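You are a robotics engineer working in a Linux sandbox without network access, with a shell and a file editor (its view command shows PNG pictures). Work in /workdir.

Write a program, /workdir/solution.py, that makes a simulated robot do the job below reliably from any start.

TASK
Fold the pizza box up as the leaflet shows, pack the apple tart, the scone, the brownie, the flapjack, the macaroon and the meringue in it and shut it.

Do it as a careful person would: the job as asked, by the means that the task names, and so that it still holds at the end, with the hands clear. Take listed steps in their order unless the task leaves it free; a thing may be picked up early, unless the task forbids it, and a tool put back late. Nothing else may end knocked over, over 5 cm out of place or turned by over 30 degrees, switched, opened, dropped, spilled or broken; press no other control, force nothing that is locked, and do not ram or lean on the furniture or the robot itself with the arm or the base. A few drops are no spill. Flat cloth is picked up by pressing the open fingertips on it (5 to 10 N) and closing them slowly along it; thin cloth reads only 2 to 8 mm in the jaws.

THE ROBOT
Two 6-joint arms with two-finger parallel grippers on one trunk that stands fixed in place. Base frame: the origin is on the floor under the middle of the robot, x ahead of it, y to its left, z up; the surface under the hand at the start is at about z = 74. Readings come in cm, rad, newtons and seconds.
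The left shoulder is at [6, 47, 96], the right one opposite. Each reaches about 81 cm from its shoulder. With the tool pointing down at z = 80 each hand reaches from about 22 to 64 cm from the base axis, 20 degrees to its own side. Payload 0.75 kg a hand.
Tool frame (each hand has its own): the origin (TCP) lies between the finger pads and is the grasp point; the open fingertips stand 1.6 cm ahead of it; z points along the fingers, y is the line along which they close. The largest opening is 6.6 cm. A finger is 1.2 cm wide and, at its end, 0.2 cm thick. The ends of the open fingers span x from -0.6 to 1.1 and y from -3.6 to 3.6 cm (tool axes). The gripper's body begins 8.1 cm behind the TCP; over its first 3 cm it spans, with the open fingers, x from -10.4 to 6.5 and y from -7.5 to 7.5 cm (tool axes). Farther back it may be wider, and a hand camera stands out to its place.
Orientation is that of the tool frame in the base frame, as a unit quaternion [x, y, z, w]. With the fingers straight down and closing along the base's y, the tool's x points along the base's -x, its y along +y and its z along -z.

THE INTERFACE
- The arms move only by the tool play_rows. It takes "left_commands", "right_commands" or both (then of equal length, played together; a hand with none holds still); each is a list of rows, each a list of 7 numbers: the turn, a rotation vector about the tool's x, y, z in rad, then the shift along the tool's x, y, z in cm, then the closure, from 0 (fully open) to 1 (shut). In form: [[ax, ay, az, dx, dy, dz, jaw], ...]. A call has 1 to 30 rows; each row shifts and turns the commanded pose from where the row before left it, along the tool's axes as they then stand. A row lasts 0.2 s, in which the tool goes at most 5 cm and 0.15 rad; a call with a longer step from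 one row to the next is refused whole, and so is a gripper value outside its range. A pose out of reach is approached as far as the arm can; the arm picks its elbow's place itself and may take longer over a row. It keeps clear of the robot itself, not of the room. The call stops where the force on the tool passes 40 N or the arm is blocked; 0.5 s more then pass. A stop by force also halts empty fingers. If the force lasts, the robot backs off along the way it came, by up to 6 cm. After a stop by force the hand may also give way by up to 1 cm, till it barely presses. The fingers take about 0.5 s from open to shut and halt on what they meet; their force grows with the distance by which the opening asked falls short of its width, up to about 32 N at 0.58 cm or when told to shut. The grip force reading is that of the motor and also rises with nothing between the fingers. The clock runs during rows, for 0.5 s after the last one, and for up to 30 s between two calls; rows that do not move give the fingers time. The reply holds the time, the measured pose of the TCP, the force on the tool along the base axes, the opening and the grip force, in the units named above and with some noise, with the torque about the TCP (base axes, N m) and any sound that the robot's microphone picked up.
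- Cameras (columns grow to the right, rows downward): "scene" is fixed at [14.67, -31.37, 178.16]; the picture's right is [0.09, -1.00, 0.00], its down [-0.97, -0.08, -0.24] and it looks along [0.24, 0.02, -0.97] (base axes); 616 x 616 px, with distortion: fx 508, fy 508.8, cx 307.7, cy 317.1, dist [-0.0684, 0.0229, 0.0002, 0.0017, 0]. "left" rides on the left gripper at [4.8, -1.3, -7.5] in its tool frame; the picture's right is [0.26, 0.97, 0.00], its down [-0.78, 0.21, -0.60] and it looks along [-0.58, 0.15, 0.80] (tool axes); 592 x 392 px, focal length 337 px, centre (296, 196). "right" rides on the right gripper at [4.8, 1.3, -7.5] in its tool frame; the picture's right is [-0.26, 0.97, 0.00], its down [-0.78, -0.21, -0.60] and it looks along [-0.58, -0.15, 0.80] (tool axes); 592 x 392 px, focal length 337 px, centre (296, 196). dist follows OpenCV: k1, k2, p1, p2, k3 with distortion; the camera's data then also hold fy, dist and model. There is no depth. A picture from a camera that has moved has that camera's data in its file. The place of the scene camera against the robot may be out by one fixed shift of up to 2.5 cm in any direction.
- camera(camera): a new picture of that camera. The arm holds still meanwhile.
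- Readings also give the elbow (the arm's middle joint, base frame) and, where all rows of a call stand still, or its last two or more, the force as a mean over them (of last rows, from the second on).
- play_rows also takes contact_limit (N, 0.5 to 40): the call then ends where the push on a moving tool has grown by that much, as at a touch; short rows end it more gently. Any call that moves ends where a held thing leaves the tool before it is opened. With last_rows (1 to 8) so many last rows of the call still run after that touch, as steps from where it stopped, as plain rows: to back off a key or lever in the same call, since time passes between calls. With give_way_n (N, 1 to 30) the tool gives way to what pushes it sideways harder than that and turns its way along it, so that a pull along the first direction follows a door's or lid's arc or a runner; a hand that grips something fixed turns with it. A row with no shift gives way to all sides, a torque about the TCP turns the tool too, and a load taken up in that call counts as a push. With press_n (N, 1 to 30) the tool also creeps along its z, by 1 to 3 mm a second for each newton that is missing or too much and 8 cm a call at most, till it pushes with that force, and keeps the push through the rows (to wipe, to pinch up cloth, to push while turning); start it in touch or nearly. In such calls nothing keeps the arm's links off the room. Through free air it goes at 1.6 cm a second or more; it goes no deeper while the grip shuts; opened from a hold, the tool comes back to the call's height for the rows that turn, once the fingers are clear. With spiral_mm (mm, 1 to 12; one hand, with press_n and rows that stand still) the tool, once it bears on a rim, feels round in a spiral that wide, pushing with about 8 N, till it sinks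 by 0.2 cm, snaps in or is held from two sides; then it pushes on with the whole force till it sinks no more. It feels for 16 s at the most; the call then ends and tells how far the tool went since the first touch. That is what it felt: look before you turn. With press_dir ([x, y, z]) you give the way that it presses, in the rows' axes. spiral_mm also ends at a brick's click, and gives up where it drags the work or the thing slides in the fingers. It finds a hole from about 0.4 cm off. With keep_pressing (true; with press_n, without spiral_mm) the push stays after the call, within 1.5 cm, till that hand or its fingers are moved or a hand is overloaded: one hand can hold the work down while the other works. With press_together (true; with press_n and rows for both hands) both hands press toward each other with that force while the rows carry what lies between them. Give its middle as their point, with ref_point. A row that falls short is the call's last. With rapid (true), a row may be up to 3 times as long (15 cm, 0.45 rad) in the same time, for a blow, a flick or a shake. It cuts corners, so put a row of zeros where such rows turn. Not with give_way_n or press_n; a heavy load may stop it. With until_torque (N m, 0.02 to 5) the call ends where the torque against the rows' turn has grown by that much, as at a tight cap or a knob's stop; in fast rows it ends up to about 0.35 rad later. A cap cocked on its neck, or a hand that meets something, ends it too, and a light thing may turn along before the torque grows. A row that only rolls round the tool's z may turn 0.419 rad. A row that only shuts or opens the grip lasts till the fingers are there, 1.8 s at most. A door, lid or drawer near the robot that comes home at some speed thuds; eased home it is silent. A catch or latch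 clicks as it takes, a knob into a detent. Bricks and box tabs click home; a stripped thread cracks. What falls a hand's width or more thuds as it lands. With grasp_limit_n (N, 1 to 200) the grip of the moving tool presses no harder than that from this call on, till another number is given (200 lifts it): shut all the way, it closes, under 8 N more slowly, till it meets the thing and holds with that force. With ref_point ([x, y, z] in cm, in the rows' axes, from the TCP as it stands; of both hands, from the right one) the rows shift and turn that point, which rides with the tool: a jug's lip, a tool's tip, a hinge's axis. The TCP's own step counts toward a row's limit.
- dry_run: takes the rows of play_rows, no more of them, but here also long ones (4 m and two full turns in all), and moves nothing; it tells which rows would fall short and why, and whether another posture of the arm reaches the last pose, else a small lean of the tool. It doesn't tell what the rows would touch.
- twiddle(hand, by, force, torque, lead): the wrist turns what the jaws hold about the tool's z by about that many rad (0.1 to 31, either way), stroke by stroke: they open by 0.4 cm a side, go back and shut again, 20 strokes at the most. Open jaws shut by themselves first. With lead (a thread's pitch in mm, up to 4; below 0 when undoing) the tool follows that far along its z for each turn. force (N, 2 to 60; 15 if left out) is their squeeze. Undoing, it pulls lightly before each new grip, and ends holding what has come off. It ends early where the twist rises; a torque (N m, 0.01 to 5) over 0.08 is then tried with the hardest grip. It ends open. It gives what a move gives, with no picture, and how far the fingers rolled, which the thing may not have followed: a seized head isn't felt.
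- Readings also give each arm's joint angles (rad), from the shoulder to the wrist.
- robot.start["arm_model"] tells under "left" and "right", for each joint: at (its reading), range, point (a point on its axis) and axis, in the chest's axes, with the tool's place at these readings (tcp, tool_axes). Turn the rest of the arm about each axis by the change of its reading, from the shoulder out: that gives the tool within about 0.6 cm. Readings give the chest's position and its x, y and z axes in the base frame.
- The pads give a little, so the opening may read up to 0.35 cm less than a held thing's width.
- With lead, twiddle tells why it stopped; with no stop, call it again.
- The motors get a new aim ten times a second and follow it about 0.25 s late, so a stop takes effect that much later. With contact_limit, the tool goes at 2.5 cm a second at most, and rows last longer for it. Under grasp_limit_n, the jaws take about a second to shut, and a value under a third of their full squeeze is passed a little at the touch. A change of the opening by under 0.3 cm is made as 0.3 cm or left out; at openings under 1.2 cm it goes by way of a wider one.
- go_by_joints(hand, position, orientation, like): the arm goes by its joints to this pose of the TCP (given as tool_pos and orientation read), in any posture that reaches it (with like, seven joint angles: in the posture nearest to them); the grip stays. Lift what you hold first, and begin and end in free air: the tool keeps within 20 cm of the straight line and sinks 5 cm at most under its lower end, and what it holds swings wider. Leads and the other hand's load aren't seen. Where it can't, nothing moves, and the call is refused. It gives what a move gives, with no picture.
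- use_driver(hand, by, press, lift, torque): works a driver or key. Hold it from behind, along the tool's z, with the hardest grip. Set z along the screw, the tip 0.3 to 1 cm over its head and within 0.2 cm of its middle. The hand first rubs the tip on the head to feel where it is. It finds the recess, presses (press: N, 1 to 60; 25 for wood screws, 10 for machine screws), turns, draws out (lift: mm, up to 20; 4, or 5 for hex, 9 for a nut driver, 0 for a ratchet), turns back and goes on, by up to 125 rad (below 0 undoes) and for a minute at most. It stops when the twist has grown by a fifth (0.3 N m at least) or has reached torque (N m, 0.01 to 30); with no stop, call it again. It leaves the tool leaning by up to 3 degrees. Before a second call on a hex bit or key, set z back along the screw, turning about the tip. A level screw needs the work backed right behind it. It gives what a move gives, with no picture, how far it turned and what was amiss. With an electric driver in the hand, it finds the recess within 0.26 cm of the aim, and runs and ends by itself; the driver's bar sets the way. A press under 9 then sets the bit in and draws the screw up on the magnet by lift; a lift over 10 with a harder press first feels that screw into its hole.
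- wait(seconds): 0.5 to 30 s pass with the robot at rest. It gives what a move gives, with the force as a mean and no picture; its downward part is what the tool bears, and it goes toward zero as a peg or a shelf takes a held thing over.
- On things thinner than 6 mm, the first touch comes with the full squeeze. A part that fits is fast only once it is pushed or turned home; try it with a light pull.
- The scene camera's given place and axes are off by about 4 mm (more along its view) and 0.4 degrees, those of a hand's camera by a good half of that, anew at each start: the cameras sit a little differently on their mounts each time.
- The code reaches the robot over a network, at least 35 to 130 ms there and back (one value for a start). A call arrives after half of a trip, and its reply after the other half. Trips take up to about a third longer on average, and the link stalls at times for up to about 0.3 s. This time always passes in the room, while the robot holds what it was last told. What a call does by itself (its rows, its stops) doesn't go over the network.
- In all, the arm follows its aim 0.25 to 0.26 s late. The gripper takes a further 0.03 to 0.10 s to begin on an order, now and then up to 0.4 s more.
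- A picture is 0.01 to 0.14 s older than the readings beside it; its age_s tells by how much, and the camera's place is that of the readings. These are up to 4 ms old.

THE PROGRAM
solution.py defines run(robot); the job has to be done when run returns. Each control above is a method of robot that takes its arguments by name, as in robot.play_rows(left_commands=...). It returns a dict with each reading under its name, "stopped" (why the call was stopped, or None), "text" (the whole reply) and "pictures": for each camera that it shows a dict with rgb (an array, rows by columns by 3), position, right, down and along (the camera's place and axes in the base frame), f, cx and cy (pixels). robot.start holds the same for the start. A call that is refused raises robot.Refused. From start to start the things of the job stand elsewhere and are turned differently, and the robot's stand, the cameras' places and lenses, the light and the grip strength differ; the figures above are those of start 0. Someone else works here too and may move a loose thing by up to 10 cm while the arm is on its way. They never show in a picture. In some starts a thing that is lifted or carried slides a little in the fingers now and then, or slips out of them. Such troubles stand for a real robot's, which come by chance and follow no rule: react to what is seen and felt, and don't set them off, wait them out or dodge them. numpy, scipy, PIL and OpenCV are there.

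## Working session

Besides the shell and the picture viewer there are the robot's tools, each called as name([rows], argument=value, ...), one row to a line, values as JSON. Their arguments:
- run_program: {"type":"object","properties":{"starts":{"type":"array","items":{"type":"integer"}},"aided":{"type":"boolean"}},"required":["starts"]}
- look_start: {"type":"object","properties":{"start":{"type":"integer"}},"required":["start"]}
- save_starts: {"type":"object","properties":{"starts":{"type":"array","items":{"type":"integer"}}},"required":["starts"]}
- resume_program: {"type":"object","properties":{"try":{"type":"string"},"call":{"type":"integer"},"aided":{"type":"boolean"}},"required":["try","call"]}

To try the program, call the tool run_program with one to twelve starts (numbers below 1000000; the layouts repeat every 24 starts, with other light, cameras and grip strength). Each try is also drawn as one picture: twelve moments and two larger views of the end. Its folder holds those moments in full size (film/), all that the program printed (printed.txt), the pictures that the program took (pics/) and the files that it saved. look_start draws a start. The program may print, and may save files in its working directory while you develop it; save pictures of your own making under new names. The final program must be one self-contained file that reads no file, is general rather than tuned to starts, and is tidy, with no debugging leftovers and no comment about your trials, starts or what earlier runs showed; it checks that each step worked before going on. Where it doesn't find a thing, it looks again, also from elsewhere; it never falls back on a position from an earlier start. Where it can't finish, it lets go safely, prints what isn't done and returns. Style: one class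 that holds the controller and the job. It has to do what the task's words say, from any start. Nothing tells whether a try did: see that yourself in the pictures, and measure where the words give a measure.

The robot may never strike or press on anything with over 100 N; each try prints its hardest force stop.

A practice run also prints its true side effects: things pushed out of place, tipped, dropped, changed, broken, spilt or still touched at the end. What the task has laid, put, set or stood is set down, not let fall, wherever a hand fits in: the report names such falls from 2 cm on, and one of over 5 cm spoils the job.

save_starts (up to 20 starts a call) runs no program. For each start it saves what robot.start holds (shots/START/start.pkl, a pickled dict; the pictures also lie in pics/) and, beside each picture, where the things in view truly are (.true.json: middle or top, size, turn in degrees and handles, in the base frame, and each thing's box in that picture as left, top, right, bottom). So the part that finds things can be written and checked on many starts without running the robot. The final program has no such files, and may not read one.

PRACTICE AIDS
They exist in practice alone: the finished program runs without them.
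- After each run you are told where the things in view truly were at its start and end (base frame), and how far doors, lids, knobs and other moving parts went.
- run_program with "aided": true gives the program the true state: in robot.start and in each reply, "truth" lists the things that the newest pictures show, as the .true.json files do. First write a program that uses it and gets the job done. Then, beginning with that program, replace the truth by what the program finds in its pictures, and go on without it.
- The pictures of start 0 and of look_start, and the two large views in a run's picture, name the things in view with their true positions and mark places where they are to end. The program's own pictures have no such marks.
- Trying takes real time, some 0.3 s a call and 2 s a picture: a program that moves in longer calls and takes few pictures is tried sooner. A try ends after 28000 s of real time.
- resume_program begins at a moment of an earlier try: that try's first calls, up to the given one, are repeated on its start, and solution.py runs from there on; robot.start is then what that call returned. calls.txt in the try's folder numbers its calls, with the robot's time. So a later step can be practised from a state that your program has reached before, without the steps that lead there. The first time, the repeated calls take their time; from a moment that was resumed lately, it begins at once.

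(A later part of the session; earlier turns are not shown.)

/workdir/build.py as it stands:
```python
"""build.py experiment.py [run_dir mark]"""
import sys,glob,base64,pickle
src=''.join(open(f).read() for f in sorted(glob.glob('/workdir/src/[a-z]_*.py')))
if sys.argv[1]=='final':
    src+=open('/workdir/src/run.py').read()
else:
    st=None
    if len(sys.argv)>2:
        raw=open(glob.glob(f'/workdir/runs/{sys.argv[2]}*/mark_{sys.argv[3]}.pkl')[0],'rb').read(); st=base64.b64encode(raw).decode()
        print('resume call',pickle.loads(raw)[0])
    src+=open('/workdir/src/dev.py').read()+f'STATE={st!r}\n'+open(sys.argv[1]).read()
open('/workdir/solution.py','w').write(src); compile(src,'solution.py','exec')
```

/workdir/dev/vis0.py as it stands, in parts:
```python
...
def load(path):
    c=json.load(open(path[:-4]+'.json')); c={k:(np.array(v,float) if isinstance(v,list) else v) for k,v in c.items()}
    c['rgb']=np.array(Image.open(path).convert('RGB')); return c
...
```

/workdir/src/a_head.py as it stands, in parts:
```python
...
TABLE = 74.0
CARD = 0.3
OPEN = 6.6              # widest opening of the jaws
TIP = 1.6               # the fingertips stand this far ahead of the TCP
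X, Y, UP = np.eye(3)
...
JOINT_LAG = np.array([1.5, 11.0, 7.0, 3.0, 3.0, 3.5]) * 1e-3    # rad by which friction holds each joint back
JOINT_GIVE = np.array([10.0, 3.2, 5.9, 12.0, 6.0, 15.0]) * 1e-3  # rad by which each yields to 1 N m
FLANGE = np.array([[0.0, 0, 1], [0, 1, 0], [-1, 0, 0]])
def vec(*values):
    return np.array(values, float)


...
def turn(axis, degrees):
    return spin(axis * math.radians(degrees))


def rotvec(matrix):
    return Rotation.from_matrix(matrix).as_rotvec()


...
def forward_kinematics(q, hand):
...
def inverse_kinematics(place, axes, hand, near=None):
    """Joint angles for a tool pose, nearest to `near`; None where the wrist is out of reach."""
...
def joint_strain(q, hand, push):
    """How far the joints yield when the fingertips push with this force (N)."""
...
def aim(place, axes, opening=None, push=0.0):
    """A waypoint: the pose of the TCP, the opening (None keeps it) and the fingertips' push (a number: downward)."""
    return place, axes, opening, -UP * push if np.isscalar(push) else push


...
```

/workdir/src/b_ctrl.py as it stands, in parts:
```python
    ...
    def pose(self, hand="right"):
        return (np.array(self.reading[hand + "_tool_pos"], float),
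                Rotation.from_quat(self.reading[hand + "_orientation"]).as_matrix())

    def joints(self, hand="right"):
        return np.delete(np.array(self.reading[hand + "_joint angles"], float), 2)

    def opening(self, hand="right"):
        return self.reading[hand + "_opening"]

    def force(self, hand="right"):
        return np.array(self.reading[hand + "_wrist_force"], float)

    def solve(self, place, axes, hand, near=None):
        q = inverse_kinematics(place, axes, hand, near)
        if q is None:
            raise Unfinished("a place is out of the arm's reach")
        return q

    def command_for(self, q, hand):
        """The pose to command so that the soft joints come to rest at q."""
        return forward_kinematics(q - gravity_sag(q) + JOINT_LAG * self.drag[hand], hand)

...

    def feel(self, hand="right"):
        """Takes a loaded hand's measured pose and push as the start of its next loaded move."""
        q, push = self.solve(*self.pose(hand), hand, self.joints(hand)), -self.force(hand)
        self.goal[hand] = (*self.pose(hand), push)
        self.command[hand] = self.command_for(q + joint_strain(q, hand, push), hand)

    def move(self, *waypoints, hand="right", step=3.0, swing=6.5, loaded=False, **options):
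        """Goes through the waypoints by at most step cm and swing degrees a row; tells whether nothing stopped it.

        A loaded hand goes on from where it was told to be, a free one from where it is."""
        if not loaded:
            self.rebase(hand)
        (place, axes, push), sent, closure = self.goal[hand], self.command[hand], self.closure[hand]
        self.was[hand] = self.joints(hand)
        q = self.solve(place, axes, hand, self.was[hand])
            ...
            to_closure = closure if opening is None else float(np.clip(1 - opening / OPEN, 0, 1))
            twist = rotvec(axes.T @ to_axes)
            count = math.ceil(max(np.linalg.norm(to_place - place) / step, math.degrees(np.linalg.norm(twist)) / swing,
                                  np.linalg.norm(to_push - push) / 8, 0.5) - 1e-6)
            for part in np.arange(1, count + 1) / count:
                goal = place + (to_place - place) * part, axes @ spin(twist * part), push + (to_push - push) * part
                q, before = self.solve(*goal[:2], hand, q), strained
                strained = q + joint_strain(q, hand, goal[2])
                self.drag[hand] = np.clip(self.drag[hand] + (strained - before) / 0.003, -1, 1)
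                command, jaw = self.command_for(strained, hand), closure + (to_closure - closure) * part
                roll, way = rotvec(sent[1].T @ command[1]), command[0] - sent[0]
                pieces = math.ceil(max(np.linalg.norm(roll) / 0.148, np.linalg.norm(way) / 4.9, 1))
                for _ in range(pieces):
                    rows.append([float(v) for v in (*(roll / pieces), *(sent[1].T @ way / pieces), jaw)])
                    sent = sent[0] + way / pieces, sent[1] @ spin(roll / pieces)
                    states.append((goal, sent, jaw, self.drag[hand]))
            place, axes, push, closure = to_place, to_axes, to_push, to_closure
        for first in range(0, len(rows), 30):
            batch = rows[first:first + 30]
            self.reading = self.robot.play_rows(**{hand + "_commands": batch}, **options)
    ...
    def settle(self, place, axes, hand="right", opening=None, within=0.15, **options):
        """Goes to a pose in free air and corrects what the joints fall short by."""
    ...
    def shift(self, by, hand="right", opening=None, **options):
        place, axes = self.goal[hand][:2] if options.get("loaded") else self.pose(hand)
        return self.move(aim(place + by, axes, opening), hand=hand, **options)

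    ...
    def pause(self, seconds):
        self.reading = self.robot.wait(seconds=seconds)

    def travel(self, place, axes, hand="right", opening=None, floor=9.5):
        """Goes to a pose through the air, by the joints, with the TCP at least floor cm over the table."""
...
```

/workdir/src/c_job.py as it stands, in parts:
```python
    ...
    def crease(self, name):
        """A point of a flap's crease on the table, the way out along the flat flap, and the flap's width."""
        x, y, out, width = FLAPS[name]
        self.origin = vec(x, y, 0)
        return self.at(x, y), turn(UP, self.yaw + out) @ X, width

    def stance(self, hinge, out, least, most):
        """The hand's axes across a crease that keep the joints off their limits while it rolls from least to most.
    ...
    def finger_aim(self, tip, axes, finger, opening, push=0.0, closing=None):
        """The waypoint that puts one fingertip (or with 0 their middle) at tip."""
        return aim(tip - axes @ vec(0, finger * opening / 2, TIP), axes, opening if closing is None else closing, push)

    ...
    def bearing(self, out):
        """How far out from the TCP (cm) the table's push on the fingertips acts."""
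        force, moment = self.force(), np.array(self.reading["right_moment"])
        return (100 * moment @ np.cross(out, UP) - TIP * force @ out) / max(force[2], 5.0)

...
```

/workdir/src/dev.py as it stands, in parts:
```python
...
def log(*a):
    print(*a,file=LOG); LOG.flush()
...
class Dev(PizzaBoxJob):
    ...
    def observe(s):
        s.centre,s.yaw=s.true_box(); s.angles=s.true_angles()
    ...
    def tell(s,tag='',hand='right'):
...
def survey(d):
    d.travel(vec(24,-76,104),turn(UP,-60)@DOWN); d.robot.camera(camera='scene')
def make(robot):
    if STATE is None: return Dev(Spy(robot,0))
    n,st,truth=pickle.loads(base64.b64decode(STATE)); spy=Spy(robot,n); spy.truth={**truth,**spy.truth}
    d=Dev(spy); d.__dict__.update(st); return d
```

```bash
cd /workdir; cut -c1-200 runs/025*/log.txt | head -90
```

```text
-- right side heel 0.0
6  slid: op 6.60/0 F [-12  -2  12] M [-0.06  0.48  0.05] tips [-1.55 -0.16  0.79][ 5.01 -0.06  0.03] box 52.0,-34.3,175.5 
lat [-0.05 -0.64 -0.  ]
7  rolled: op 5.08/0 F [-16  -3  30] M [-0.33 -0.34 -0.17] tips [-1.05 -0.02  0.37][3.73 0.07 2.1 ] box 54.1,-34.4,174.9 
  [8] STOP row 2: the force on the tool passed its limit at 49 N (the readings ar
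8  off: op 5.74/0 F [0 1 1] M [0.01 0.06 0.06] tips [-0.94 -0.07  0.51][ 4.44 -0.03  2.5 ] box 54.3,-34.4,175.2 
RESULT try0 right side: ok=False press 20 limit 16 rest 0.8
-- right side heel 0.30320109139869905
11  slid: op 6.60/0 F [-12  -5  14] M [-0.08  0.59  0.08] tips [-1.08 -0.13  0.82][ 5.49 -0.09  0.16] box 54.3,-34.4,175.2 
lat [-0.03 -0.82 -0.  ]
12  rolled: op 4.85/0 F [-16  -4  30] M [-0.28 -0.36 -0.18] tips [-1.33  0.62  0.49][3.23 0.51 2.13] box 56.2,-34.4,176.4 
  [13] STOP row 2: the force on the tool passed its limit at 50 N (the readings ar
13  off: op 5.18/0 F [ 2 -1 -1] M [ 0.   -0.01  0.02] tips [-1.1   0.52  0.71][3.74 0.33 2.55] box 56.4,-34.4,176.5 
RESULT try1 right side: ok=False press 22 limit 18 rest 0.1
-- inner wall heel 0.44741030738338006
16  slid: op 6.60/0 F [6 6 4] M [ 0.11  0.01 -0.12] tips [-0.23  0.17  0.96][-0.17 -6.39  0.28] box 56.4,-34.4,176.5 
lat [-1.16 -4.11 -0.  ]
17  rolled: op 4.92/0 F [-2  9 23] M [-0.18  0.22 -0.03] tips [0.61 0.53 0.49][ 0.94 -4.01  2.37] box 56.0,-35.6,177.3 
18  off: op 6.44/0 F [ 3  1 -3] M [ 0.01 -0.07 -0.05] tips [0.5  3.95 0.68][ 0.36 -2.1   2.88] box 56.1,-37.9,177.7 
RESULT try0 inner wall: ok=False press 20 limit 16 rest -0.3
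-- inner wall heel 0.3032010913986991
21  slid: op 6.47/2 F [7 5 5] M [ 0.28 -0.05 -0.09] tips [0.02 0.32 0.83][-0.   -6.11  0.14] box 56.1,-37.9,177.7 
lat [-1.41 -4.21 -0.  ]
22  rolled: op 4.98/0 F [-3  6 27] M [-0.38  0.36 -0.05] tips [0.59 0.58 0.38][ 0.79 -4.03  2.25] box 55.8,-40.9,177.9 
23  off: op 6.50/0 F [ 4  2 -3] M [ 0.04 -0.11 -0.05] tips [0.76 3.27 1.26][ 0.62 -2.83  3.5 ] box 55.7,-42.3,178.5 
RESULT try1 inner wall: ok=False press 22 limit 18 rest -0.4
-- right lid wing heel 0.24404198584548012
27  slid: op 6.01/1 F [-4  1  0] M [ 0.07 -0.09  0.04] tips [-1.99  0.09  1.32][3.97 0.08 0.58] box 55.9,-42.2,179.1 
lat [-0.08  1.11 -0.  ]
28  rolled: op 4.49/0 F [-14   3  28] M [-0.13 -0.37  0.03] tips [-1.34  0.17  0.67][ 2.91 -0.1   2.1 ] box 57.5,-42.3,180.2 
  [29] STOP row 2: the force on the tool passed its limit at 48 N (the readings ar
29  off: op 5.87/0 F [-3  3  7] M [-0.07 -0.21  0.08] tips [-1.43  0.09  0.72][ 4.11 -0.35  2.62] box 57.7,-42.4,180.6 
RESULT try0 right lid wing: ok=False press 20 limit 16 rest 0.2
   skip right lid wing 42.4
```

```bash
cd /workdir; cat > tmp/e.py <<'EOF'
def run(robot):
    d=make(robot); survey(d); d.observe(); data=[]
    hinge,out,width=d.crease('right side'); axis=np.cross(out,UP)
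    for spot in (vec(44,-36,TABLE+CARD),):
        axes=turn(axis,8)@np.column_stack([np.cross(UP,out),out,-UP])
        a=d.finger_aim(spot+UP*1.0,axes,-1,6.6); d.travel(a[0],a[1],opening=6.6); d.settle(*a[:2])
        p,R=d.command['right']
        def step(tag,shift=np.zeros(3),roll=0):
            nonlocal p,R
            tip=p+R@vec(0,-3.3,TIP); R2=turn(axis,roll)@R; p2=tip+shift-R2@vec(0,-3.3,TIP)
            d.reading=d.robot.play_rows(right_commands=[[*map(float,rotvec(R.T@R2)),*map(float,R.T@(p2-p)),0.0]]+[[0.0]*7]*2); p,R=p2,R2
            if d.reading['stopped']: p,R=d.pose()
            data.append((tag,p,R,*d.pose(),d.joints(),d.force(),np.array(d.reading['right_moment']),d.reading['stopped']))
        for k in range(16):
            step('down',-0.2*UP)
            if d.force()[2]>27: break
        for k in range(6): step('up',0.2*UP)
        for k in range(6): step('down',-0.2*UP)
        for k in range(8): step('roll+',roll=1.5)
        for k in range(6): step('roll-',roll=-1.5)
        for k in range(6): step('in',-0.25*out)
        for k in range(12): step('out',0.25*out)
        for k in range(14): step('up',0.25*UP)
        for k in range(5): step('down',-0.2*UP)
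    pickle.dump(data,open('id.pkl','wb'))
EOF
python3 build.py tmp/e.py; cat tmp/H.py
```

```text
exec(open('/workdir/src/a_head.py').read()+'    pass\n')
np.set_printoptions(precision=2,suppress=True,linewidth=200)
def straddle(n,sign,lean):
    y=sign*n; z=-UP; return turn(n,lean)@np.column_stack([np.cross(y,z),y,z])
```

run_program(starts=[16], aided=true)

```text
start 16: the program ran to its end; ended at 107 s after 81 calls; force stops 0; side effects: none; picture: runs/026_start16/film.png
truly, at the start (base frame, cm): pizza box middle [51.8, -34.3, 74.1], turned 176.0 degrees; apple tart middle [33.5, -2.8, 74.9], turned -94.0 degrees; pizza box inside top [51.8, -34.4, 74.3], turned 176.0 degrees; scone middle [39.8, -0.9, 75.2], turned -86.0 degrees; brownie middle [48.9, 5.7, 75.0], turned -76.0 degrees; flapjack middle [48.2, -2.0, 74.9], turned -3.0 degrees; macaroon middle [59.1, 7.7, 75.2], turned -111.0 degrees; meringue middle [54.9, -8.5, 75.2], turned -60.0 degrees; pizza box right front ear middle [40.7, -20.6, 74.1], turned to -0.0 degrees (shut 90.0, open 0.0); pizza box right side middle [39.7, -33.4, 74.1], turned to 0.0 degrees (shut 90.0, open 0.0); pizza box wall top middle [53.0, -18.8, 74.1], turned to -0.0 degrees (shut 90.0, open 0.0); pizza box inner wall middle [53.2, -16.0, 74.1], turned to 0.0 degrees (shut 90.0, open 0.0); pizza box front wall middle [52.8, -21.6, 74.1], turned to -0.0 degrees (shut 90.0, open 0.0); pizza box right back ear middle [38.8, -45.9, 74.1], turned to 0.0 degrees (shut 90.0, open 0.0)
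truly, at the end (base frame, cm): pizza box middle [50.9, -33.9, 74.2], turned 178.0 degrees; apple tart middle [33.5, -2.8, 74.9], turned -94.0 degrees; pizza box inside top [50.9, -34.1, 74.3], turned 178.0 degrees; scone middle [39.8, -0.9, 75.2], turned -86.0 degrees; brownie middle [48.9, 5.7, 75.0], turned -76.0 degrees; flapjack middle [48.2, -2.0, 74.9], turned -3.0 degrees; macaroon middle [59.1, 7.7, 75.2], turned -111.0 degrees; meringue middle [54.9, -8.5, 75.2], turned -60.0 degrees; pizza box right side middle [38.7, -33.4, 74.2], turned to 0.0 degrees (shut 90.0, open 0.0); pizza box right back ear middle [38.2, -46.1, 74.2], turned to 0.1 degrees (shut 90.0, open 0.0); pizza box right front ear middle [39.2, -20.7, 74.2], turned to 0.0 degrees (shut 90.0, open 0.0); pizza box back wall middle [50.3, -46.6, 74.2], turned to -0.0 degrees (shut 90.0, open 0.0); pizza box front wall middle [51.4, -21.3, 74.2], turned to 0.0 degrees (shut 90.0, open 0.0); pizza box wall top middle [51.5, -18.4, 74.2], turned to -0.0 degrees (shut 90.0, open 0.0); pizza box inner wall middle [51.6, -15.6, 74.2], turned to -0.0 degrees (shut 90.0, open 0.0); pizza box left side middle [63.0, -34.4, 74.2], turned to 0.1 degrees (shut 90.0, open 0.0)
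truly, parts that move: pizza box right front ear turns from 90 (shut) to 0 (open) degrees: -0 at the start, -0 to -0 on the way, 0 at the end; pizza box right side turns from 90 (shut) to 0 (open) degrees: 0 at the start, 0 to 0 on the way, 0 at the end; pizza box wall top turns from 90 (shut) to 0 (open) degrees: -0 at the start, -0 to -0 on the way, -0 at the end; pizza box inner wall turns from 90 (shut) to 0 (open) degrees: 0 at the start, 0 to 0 on the way, -0 at the end; pizza box front wall turns from 90 (shut) to 0 (open) degrees: -0 at the start, -0 to -0 on the way, 0 at the end; pizza box right back ear turns from 90 (shut) to 0 (open) degrees: 0 at the start, 0 to 0.1 on the way, 0.1 at the end; pizza box right lid wing turns from 90 (shut) to 0 (open) degrees: 0 at the start, 0 to 0 on the way, 0 at the end; pizza box lid flap turns from 90 (shut) to 0 (open) degrees: 0 at the start, 0 to 0 on the way, 0 at the end
```

```bash
cd /workdir; cat > tmp/id.py <<'EOF'
exec(open('/workdir/tmp/H.py').read())
import pickle,glob
np.set_printoptions(precision=2,suppress=True,linewidth=200)
data=pickle.load(open(glob.glob('runs/026*/id.pkl')[0],'rb'))
def jac(q):
    p,R=forward_kinematics(q,'right'); J=np.zeros((6,6))
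    for i in range(6):
        p2,R2=forward_kinematics(q+1e-5*np.eye(6)[i],'right'); J[:3,i]=(p2-p)/1e-3; J[3:,i]=rotvec(R2@R.T)/1e-5
    return J
for tag,pc,Rc,p,R,qq,F,M,st in data:
    q=inverse_kinematics(p,R,'right',qq); qc=inverse_kinematics(pc,Rc,'right',qq)
    tau=-jac(q).T@np.r_[F,M]; tip=p+R@vec(0,-3.3,TIP)
    print(f'{tag:6s}',np.round(F).astype(int),tip-(0,0,74),'e',np.round((qc-q)*1e3).astype(int),'tau',np.round(tau,1),'STOP' if st else '')
EOF
python3 tmp/id.py
```

```text
down   [-1  1 -1] [ 44.21 -35.86   1.21] e [  0 -14  -8  -1   3  -3] tau [-0.5 -0.6 -0.5 -0.1 -0.1  0. ] 
down   [0 0 0] [ 44.33 -35.85   1.24] e [  0  -8 -10   1   6  -2] tau [-0.1 -0.2 -0.   0.  -0.   0. ] 
down   [0 1 1] [ 44.45 -35.79   1.24] e [-1 -4 -8  1  4 -3] tau [-0.2  0.3  0.2 -0.1 -0.1  0. ] 
down   [0 0 1] [ 44.55 -35.77   1.17] e [ 0  0 -9 -1  8 -1] tau [ 0.1  0.3  0.1  0.1 -0.1  0. ] 
down   [0 1 1] [ 44.55 -35.77   0.99] e [ 0  0 -9 -1  7 -1] tau [-0.2  0.4  0.3 -0.  -0.1  0. ] 
down   [ 1 -1  2] [ 44.53 -35.77   0.75] e [  0   0 -10  -1   9  -1] tau [ 0.4  0.7  0.4  0.1 -0.   0. ] 
down   [0 0 1] [ 44.54 -35.76   0.47] e [  0  -2 -10  -1  11  -1] tau [ 0.1  0.3  0.1  0.1 -0.1  0. ] 
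down   [-1 -1  4] [ 44.48 -35.81   0.29] e [ 0 -2 -9  2  6 -5] tau [ 0.2  1.4  0.2  0.1 -0.3 -0. ] 
down   [-5 -2  9] [ 44.51 -35.82   0.29] e [ 0  3 -9  1  3 -5] tau [ 0.2  2.3 -0.6  0.2 -1.1 -0.1] 
down   [-6 -3 15] [ 44.53 -35.79   0.3 ] e [ 0  8 -8  1 -2 -9] tau [ 0.3  4.4 -0.1  0.2 -1.4 -0.1] 
down   [-8 -2 18] [ 44.58 -35.79   0.29] e [  0  12  -8   0  -6 -10] tau [ 0.   5.5 -0.   0.2 -1.7 -0.1] 
down   [-10  -3  24] [ 44.62 -35.82   0.26] e [  1  17  -9   1  -7 -12] tau [ 0.1  7.3  0.2  0.2 -2.2 -0.2] 
down   [-13  -4  29] [ 44.68 -35.82   0.25] e [  1  22  -9   2  -8 -18] tau [-0.   8.7 -0.2  0.2 -2.8 -0.2] 
up     [-11  -3  27] [ 44.7  -35.8    0.26] e [  0  17  -8   1  -4 -19] tau [ 0.   8.4  0.4  0.1 -2.3 -0.2] 
up     [-9 -2 23] [ 44.69 -35.79   0.27] e [  0  12  -8   1   1 -19] tau [-0.2  7.2  0.4 -0.  -1.8 -0.2] 
up     [-6 -2 18] [ 44.66 -35.78   0.26] e [  0   6  -7   0   3 -17] tau [ 0.   6.1  1.1  0.1 -1.  -0.1] 
up     [-4 -2 14] [ 44.64 -35.78   0.27] e [  0   1  -8  -1   8 -17] tau [ 0.2  4.6  0.7  0.1 -0.8 -0.1] 
up     [-2 -1  9] [ 44.62 -35.75   0.28] e [ -1  -4  -7   0  10 -18] tau [ 0.2  3.2  0.9  0.1 -0.3 -0.1] 
up     [0 0 6] [ 44.59 -35.74   0.29] e [ -2  -8  -8   0  16 -12] tau [ 0.2  2.5  1.4  0.   0.2 -0.1] 
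down   [ 0 -1  6] [ 44.58 -35.74   0.29] e [-1 -3 -8 -1  9 -7] tau [ 0.4  2.1  0.9  0.2 -0.1 -0.1] 
down   [-1 -1  8] [ 44.6  -35.74   0.29] e [ -1   2  -7   1   5 -10] tau [ 0.3  3.1  1.2  0.1 -0.2 -0.1] 
down   [-2 -2 11] [ 44.61 -35.75   0.29] e [ -1   7  -7   2   0 -10] tau [ 0.3  3.7  0.9  0.1 -0.6 -0.1] 
down   [-4 -2 14] [ 44.65 -35.75   0.28] e [ 0 13 -9 -1  0 -9] tau [ 0.2  4.7  0.8  0.2 -0.9 -0.1] 
down   [-6 -3 22] [ 44.68 -35.78   0.27] e [  0  17  -9   2  -4 -12] tau [ 0.5  7.1  1.3  0.3 -1.4 -0.1] 
down   [-10  -2  24] [ 44.72 -35.79   0.26] e [  1  22  -9   1  -7 -14] tau [-0.2  7.4  0.1  0.1 -2.2 -0.2] 
roll+  [-10  -4  24] [ 44.71 -35.78   0.27] e [ -2  24 -13   4   0 -26] tau [ 0.4  7.5  0.2  0.3 -2.1 -0.2] 
roll+  [-10  -4  25] [ 44.75 -35.8    0.28] e [  0  24 -13   2   0 -23] tau [ 0.2  7.6  0.1  0.3 -2.3 -0.2] 
roll+  [-11  -4  26] [ 44.75 -35.8    0.29] e [  3  22  -8  -4  -8 -19] tau [ 0.4  8.   0.1  0.3 -2.5 -0.2] 
roll+  [-8 -4 24] [ 44.74 -35.82   0.3 ] e [  1  27 -17  -2   5 -25] tau [ 0.6  7.9  0.9  0.3 -2.  -0.2] 
roll+  [-8 -4 23] [ 44.74 -35.84   0.33] e [ -1  26 -15   3   2 -33] tau [ 0.8  7.5  0.6  0.4 -2.2 -0.2] 
roll+  [-9 -3 25] [ 44.77 -35.84   0.3 ] e [  3  25 -14  -3   1 -24] tau [ 0.2  8.   0.7  0.1 -2.5 -0.2] 
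roll+  [-8 -3 24] [ 44.77 -35.86   0.33] e [  1  23  -9   1  -7 -29] tau [ 0.3  8.   0.9  0.2 -2.4 -0.2] 
roll+  [-7 -4 23] [ 44.77 -35.87   0.35] e [  2  29 -20   0   9 -27] tau [ 1.   7.6  1.   0.5 -2.1 -0.2] 
roll-  [-5 -3 26] [ 44.81 -35.89   0.33] e [  5  19  -1  -4 -16 -24] tau [ 0.5  8.9  2.1  0.2 -2.1 -0.2] 
roll-  [-7 -3 28] [ 44.86 -35.87   0.31] e [  7  17   0  -7 -17 -20] tau [ 0.4  9.3  1.7  0.2 -2.5 -0.2] 
roll-  [-7 -3 27] [ 44.83 -35.85   0.32] e [  4  20  -3  -3 -12 -24] tau [ 0.6  9.1  1.6  0.3 -2.3 -0.2] 
roll-  [-6 -3 27] [ 44.83 -35.81   0.3 ] e [  5  18  -2  -6 -14 -19] tau [ 0.4  9.2  1.9  0.1 -2.  -0.3] 
roll-  [-8 -4 28] [ 44.88 -35.79   0.28] e [  2  18  -1  -1 -11 -27] tau [ 0.6  9.4  1.5  0.3 -2.3 -0.2] 
roll-  [-7 -3 28] [ 44.85 -35.78   0.28] e [  1  19  -3   0 -10 -29] tau [ 0.5  9.5  2.1  0.2 -1.8 -0.3] 
in     [-11  -3  25] [ 44.85 -35.78   0.29] e [ -1  25 -14  -1  -5 -30] tau [-0.2  7.5 -0.2 -0.  -2.5 -0.2] 
in     [-14  -4  27] [ 44.88 -35.78   0.28] e [ -3  27 -18  -1  -6 -30] tau [-0.1  7.9 -1.   0.  -3.1 -0.3] 
in     [-17  -6  29] [ 44.99 -35.79   0.26] e [ -4  26 -18   0 -12 -33] tau [ 0.4  8.  -1.9  0.3 -3.8 -0.3] 
in     [-16  -4  30] [ 45.2  -35.73   0.25] e [ -6  26 -19  -1 -11 -34] tau [-0.2  8.5 -1.5  0.  -3.7 -0.3] 
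in     [-17  -4  29] [ 45.41 -35.71   0.27] e [ -7  26 -18  -2 -14 -34] tau [-0.3  8.2 -1.8 -0.1 -3.9 -0.3] 
in     [-17  -4  28] [ 45.69 -35.67   0.27] e [ -9  26 -19  -1 -11 -36] tau [-0.1  8.  -1.9  0.1 -3.8 -0.2] 
out    [-13  -3  30] [ 45.71 -35.66   0.28] e [ -8  21  -8   2 -16 -37] tau [-0.2  9.1 -0.1 -0.  -3.2 -0.3] 
out    [-9 -2 29] [ 45.71 -35.67   0.28] e [ -6  18  -2   2 -15 -37] tau [ 0.   9.9  1.5  0.1 -2.3 -0.3] 
out    [-5 -1 24] [ 45.68 -35.65   0.29] e [ -5  17   1   3 -10 -34] tau [-0.1  8.4  2.2 -0.  -1.4 -0.2] 
out    [-4 -1 22] [ 45.66 -35.67   0.3 ] e [ -2  16   4   3  -5 -29] tau [ 0.1  8.3  2.7  0.  -0.9 -0.2] 
out    [-2 -1 22] [ 45.62 -35.65   0.31] e [  1  16   5   1   1 -21] tau [ 0.4  8.5  3.5  0.2 -0.4 -0.1] 
out    [ 2  0 19] [ 45.59 -35.62   0.3 ] e [  2  12  13   0  -1 -17] tau [ 0.4  7.9  4.4  0.1  0.3 -0.1] 
out    [ 4  0 18] [ 45.56 -35.61   0.32] e [  4  12  13   0   7 -11] tau [ 0.5  8.2  5.4  0.2  0.9 -0. ] 
out    [ 7  0 15] [ 45.57 -35.61   0.28] e [ 7  8 20  0  9 -6] tau [ 0.7  7.5  5.8  0.3  1.4 -0. ] 
out    [ 9  1 15] [ 45.4  -35.61   0.31] e [ 8  9 18  0 13 -2] tau [0.7 7.8 6.7 0.3 1.8 0.1] 
out    [10  1 13] [ 45.17 -35.63   0.32] e [ 9 11 17  0 15  3] tau [0.8 7.4 6.8 0.3 2.1 0.1] 
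out    [ 9  1 12] [ 44.98 -35.62   0.32] e [ 9 10 19  2 15  1] tau [0.8 6.7 6.3 0.4 1.9 0.1] 
out    [10  0 13] [ 44.69 -35.62   0.29] e [10  9 19  2 13  5] tau [1.  7.2 6.8 0.4 2.1 0.1] 
up     [ 7  0 10] [ 44.53 -35.65   0.31] e [10  5 15  0 18  7] tau [0.8 5.8 5.2 0.4 1.7 0.1] 
up     [7 1 9] [ 44.25 -35.66   0.33] e [ 8  1 12  0 17  5] tau [0.2 5.3 5.1 0.2 1.8 0.1] 
up     [6 0 7] [ 44.06 -35.68   0.32] e [ 8 -5 11  0 14  3] tau [0.5 4.2 4.2 0.2 1.4 0.1] 
up     [7 1 5] [ 43.78 -35.71   0.31] e [ 7 -9  6 -1 16  3] tau [0.4 3.4 4.  0.1 1.5 0. ] 
up     [5 1 2] [ 43.48 -35.72   0.32] e [  5 -15   4  -2  12   3] tau [0.1 2.1 2.7 0.1 1.2 0.1] 
up     [4 1 1] [ 43.18 -35.72   0.33] e [  3 -19   0  -3  11   0] tau [0.2 1.6 2.4 0.  1.1 0. ] 
up     [ 3  2 -2] [ 42.86 -35.68   0.35] e [ -1 -24  -3  -2   8  -3] tau [-0.2 -0.1  1.2 -0.1  0.8 -0. ] 
up     [ 2  1 -3] [ 42.75 -35.71   0.41] e [  0 -27  -5  -4  12  -4] tau [-0.1 -0.6  0.6 -0.   0.7  0. ] 
up     [ 3  0 -2] [ 42.74 -35.69   0.69] e [ -1 -26  -6  -4  11  -5] tau [ 0.2 -0.2  1.   0.   0.8 -0. ] 
up     [ 2  0 -3] [ 42.64 -35.71   0.89] e [  0 -27  -5  -6   7  -3] tau [ 0.4 -0.6  0.3  0.1  0.5 -0. ] 
up     [ 1  0 -3] [ 42.63 -35.69   1.08] e [ -1 -29  -6  -5   9   0] tau [ 0.1 -0.8  0.2  0.   0.5 -0. ] 
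up     [ 3  1 -2] [ 42.63 -35.69   1.36] e [ -1 -28  -6  -5   8   0] tau [ 0.1 -0.1  0.9 -0.1  0.7 -0. ] 
up     [ 2  2 -3] [ 42.63 -35.7    1.63] e [  0 -27  -7  -5   8   0] tau [-0.4 -0.6  0.6 -0.2  0.7 -0. ] 
up     [ 1  0 -2] [ 42.62 -35.69   1.88] e [ -1 -27  -7  -5   8  -1] tau [-0.1 -0.5  0.1 -0.1  0.3 -0. ] 
down   [ 1  1 -1] [ 42.63 -35.68   1.9 ] e [ -1 -22  -6  -5   2  -1] tau [-0.  -0.3  0.3 -0.1  0.3 -0. ] 
down   [1 0 0] [ 42.73 -35.69   1.88] e [ -1 -17  -5  -2   0  -4] tau [ 0.   0.2  0.4  0.   0.1 -0. ] 
down   [1 0 0] [ 42.85 -35.64   1.9 ] e [ -1 -12  -5  -3   1  -4] tau [ 0.2  0.1  0.2  0.1  0.  -0. ] 
down   [0 0 1] [ 42.93 -35.61   1.87] e [-1 -8 -5 -3  1 -4] tau [-0.1  0.2  0.2 -0.1  0.  -0. ] 
down   [0 0 1] [ 43.04 -35.6    1.83] e [-1 -4 -4 -3  1 -5] tau [-0.1  0.3  0.1  0.  -0.1  0. ] 
```

```bash
cd /workdir; python3 - <<'EOF'
s=open('src/b_ctrl.py').read()
old=s[s.index("    def feel(self"):s.index("    def move(self")]
new='''    def feel(self, hand="right"):
        """Takes a pressing hand's measured pose and push as the start of its next move.

        Returns by how much the joints' command lies beyond what these two explain."""
        q, push = self.solve(*self.pose(hand), hand, self.joints(hand)), -self.force(hand)
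        self.goal[hand] = (*self.pose(hand), push)
        return self.solve(*self.command[hand], hand, q) - q - joint_strain(q, hand, push)

'''
s=s.replace(old,new)
s=s.replace("swing=6.5, loaded=False, **options):","swing=6.5, loaded=False, bias=None, **options):")
s=s.replace("""                self.drag[hand] = np.clip(self.drag[hand] + (strained - before) / 0.003, -1, 1)
                command, jaw = self.command_for(strained, hand), closure + (to_closure - closure) * part
""","""                self.drag[hand] = np.clip(self.drag[hand] + (strained - before) / 0.003, -1, 1)
                command = self.command_for(strained, hand) if bias is None else forward_kinematics(strained + bias, hand)
                jaw = closure + (to_closure - closure) * part
""")
s=s.replace('''        return np.array(self.reading[hand + "_wrist_force"], float)''','''        return np.array(self.reading.get(hand + "_mean force", self.reading[hand + "_wrist_force"]), float)''')
open('src/b_ctrl.py','w').write(s)
s=open('src/a_head.py').read()
s=s.replace("[10.0, 3.2, 5.9, 12.0, 6.0, 15.0]","[11.0, 3.2, 5.2, 12.0, 5.5, 15.0]")
open('src/a_head.py','w').write(s)
EOF
cat > tmp/e.py <<'EOF'
def pivot(d,out,finger,push,roll=0.0,closing=None,shrink=0.0,slide=0.0,gain=0.7,**options):
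    bias=d.feel(); place,axes,now=d.goal['right']; o=d.opening()
    tip=place+axes@vec(0,finger*o/2,TIP); count=math.ceil(max(abs(roll)/2.5,1)); way=[]
    for part in np.arange(1,count+1)/count:
        g=d.finger_aim(tip+out*slide*part,turn(np.cross(out,UP),roll*part)@axes,finger,o-shrink*part,now+(push-now)*gain*min(1,2*part))
        way.append(aim(g[0],g[1],closing,g[3]))
    return d.move(*way,way[-1],way[-1],loaded=True,bias=bias,**options)
def prise2(d,name,press=26,limit=16,total=46,tag=''):
    hinge,out,width=d.crease(name); axis=np.cross(out,UP)
    axes,outer,heel,most=d.stance(hinge,out,-8,total)
    if most<total-1: log('   skip',name,most); return None
    wide=min(OPEN,width+2.0); edge=hinge+out*width+UP*heel
    log('--',name,'heel',heel)
    def on_outer(dx,dz,push=0): return d.finger_aim(edge+out*dx+UP*dz,turn(axis,-7)@axes,outer,wide,push)
    above=on_outer(0.7,0.8)
    d.travel(above[0]+UP,above[1],opening=wide); d.settle(*above[:2])
    d.move(on_outer(0.7,0.1),step=0.5)
    for k in range(4):
        if d.force()[2]>2.5: break
        pivot(d,out,outer,-UP*5,gain=1)
    d.tell(' touch')
    pivot(d,out,outer,-UP*3-out*2.5,slide=-1.0,gain=1); d.tell(' slid')
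    push=-UP*press-out*0.35*press
    pivot(d,out,outer,push,gain=0.85); d.tell(' pressed')
    for k in range(14):
        b=d.bearing(out)/wide
        if b<-0.3: break
        pivot(d,out,outer,push,roll=1.1 if b>0.33 else 0.5)
        d.tell(f' lev {math.degrees(math.asin(outer*d.pose()[1][2,1])):.1f} b {d.bearing(out)/wide:.2f}')
    pivot(d,out,-outer,push,closing=width-0.3,grasp_limit_n=7); d.tell(' pinch')
    for roll in (0,4,6,10,13,13):
        pivot(d,out,-outer,push,roll=roll,closing=d.opening()-0.55-roll*0.03,shrink=roll*0.015,grasp_limit_n=limit); d.tell(f' rolled {roll}')
        if d.reading['right_gripper_force']<5: break
    ok=d.reading['right_gripper_force']>5
    if ok: d.pause(3)
    pivot(d,out,-outer,np.zeros(3),closing=min(OPEN,d.opening()+1.5),gain=1,grasp_limit_n=200)
    d.shift(4*UP,step=1.5); d.tell(' off')
    d.observe()
    txt=f'RESULT {tag} {name}: ok={ok} press {press} limit {limit} rest {d.angles.get(name)}'; log(txt); print(txt)
    return d.angles.get(name)>10
def run(robot):
    d=make(robot); survey(d); d.observe()
    for name in ('inner wall','right side','right lid wing','lid flap'):
        for k,(p,l) in enumerate([(26,15),(26,12)]):
            d.observe()
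            h=d.crease(name)[0]
            if h[0]<29: print('   near',name); break
            try: r=prise2(d,name,p,l,tag=f'try{k}')
            except Unfinished as e: print('   unreachable',name); break
            if r is None or r: break
EOF
python3 build.py tmp/e.py
```

```text
(no output)
```

run_program(starts=[16], aided=true)

```text
start 16: the program ran to its end; ended at 193 s after 125 calls; force stops 0; side effects: none; picture: runs/027_start16/film.png
truly, at the start (base frame, cm): pizza box middle [51.8, -34.3, 74.1], turned 176.0 degrees; apple tart middle [33.5, -2.8, 74.9], turned -94.0 degrees; pizza box inside top [51.8, -34.4, 74.3], turned 176.0 degrees; scone middle [39.8, -0.9, 75.2], turned -86.0 degrees; brownie middle [48.9, 5.7, 75.0], turned -76.0 degrees; flapjack middle [48.2, -2.0, 74.9], turned -3.0 degrees; macaroon middle [59.1, 7.7, 75.2], turned -111.0 degrees; meringue middle [54.9, -8.5, 75.2], turned -60.0 degrees; pizza box right front ear middle [40.7, -20.6, 74.1], turned to -0.0 degrees (shut 90.0, open 0.0); pizza box right side middle [39.7, -33.4, 74.1], turned to 0.0 degrees (shut 90.0, open 0.0); pizza box wall top middle [53.0, -18.8, 74.1], turned to -0.0 degrees (shut 90.0, open 0.0); pizza box inner wall middle [53.2, -16.0, 74.1], turned to 0.0 degrees (shut 90.0, open 0.0); pizza box front wall middle [52.8, -21.6, 74.1], turned to -0.0 degrees (shut 90.0, open 0.0); pizza box right back ear middle [38.8, -45.9, 74.1], turned to 0.0 degrees (shut 90.0, open 0.0)
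truly, at the end (base frame, cm): pizza box middle [52.6, -34.2, 74.2], turned 177.0 degrees; apple tart middle [33.5, -2.8, 74.9], turned -94.0 degrees; scone middle [39.8, -0.9, 75.2], turned -86.0 degrees; brownie middle [48.9, 5.7, 75.0], turned -76.0 degrees; flapjack middle [48.2, -2.0, 74.9], turned -3.0 degrees; macaroon middle [59.1, 7.7, 75.2], turned -111.0 degrees; meringue middle [54.9, -8.5, 75.2], turned -60.0 degrees; pizza box lid flap middle [50.9, -70.6, 74.9], turned to 21.2 degrees (shut 90.0, open 0.0); pizza box lid middle [51.4, -59.0, 74.1], turned to 0.0 degrees (shut 90.0, open 0.0); pizza box left lid wing middle [62.6, -59.9, 74.2], turned to 0.1 degrees (shut 90.0, open 0.0); pizza box right lid wing middle [40.3, -58.8, 74.2], turned to 0.1 degrees (shut 90.0, open 0.0); pizza box back wall middle [52.0, -46.9, 74.1], turned to 0.0 degrees (shut 90.0, open 0.0); pizza box left back ear middle [64.2, -47.4, 74.2], turned to 0.0 degrees (shut 90.0, open 0.0); pizza box right back ear middle [39.9, -46.2, 74.2], turned to 0.1 degrees (shut 90.0, open 0.0); pizza box left side middle [64.8, -34.8, 74.2], turned to 0.1 degrees (shut 90.0, open 0.0); pizza box right side middle [40.5, -33.6, 74.2], turned to 0.0 degrees (shut 90.0, open 0.0)
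truly, parts that move: pizza box right front ear turns from 90 (shut) to 0 (open) degrees: -0 at the start, -0 to -0 on the way, 0 at the end; pizza box right side turns from 90 (shut) to 0 (open) degrees: 0 at the start, 0 to 11.5 on the way, 0 at the end; pizza box wall top turns from 90 (shut) to 0 (open) degrees: -0 at the start, -0 to 5.3 on the way, 0.9 at the end; pizza box inner wall turns from 90 (shut) to 0 (open) degrees: 0 at the start, -0.1 to 5.5 on the way, -0.1 at the end; pizza box front wall turns from 90 (shut) to 0 (open) degrees: -0 at the start, -0.1 to -0 on the way, 0 at the end; pizza box right back ear turns from 90 (shut) to 0 (open) degrees: 0 at the start, 0 to 0.1 on the way, 0.1 at the end; pizza box right lid wing turns from 90 (shut) to 0 (open) degrees: 0 at the start, 0 to 5.8 on the way, 0.1 at the end; pizza box lid flap turns from 90 (shut) to 0 (open) degrees: 0 at the start, 0 to 44.4 on the way, 21.2 at the end
RESULT try0 inner wall: ok=False press 26 limit 15 rest 0.3
RESULT try1 inner wall: ok=False press 26 limit 12 rest -0.1
RESULT try0 right side: ok=False press 26 limit 15 rest 0.0
RESULT try1 right side: ok=False press 26 limit 12 rest 0.0
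RESULT try0 right lid wing: ok=False press 26 limit 15 rest 0.1
RESULT try1 right lid wing: ok=False press 26 limit 12 rest 0.1
RESULT try0 lid flap: ok=True press 26 limit 15 rest 21.2
```

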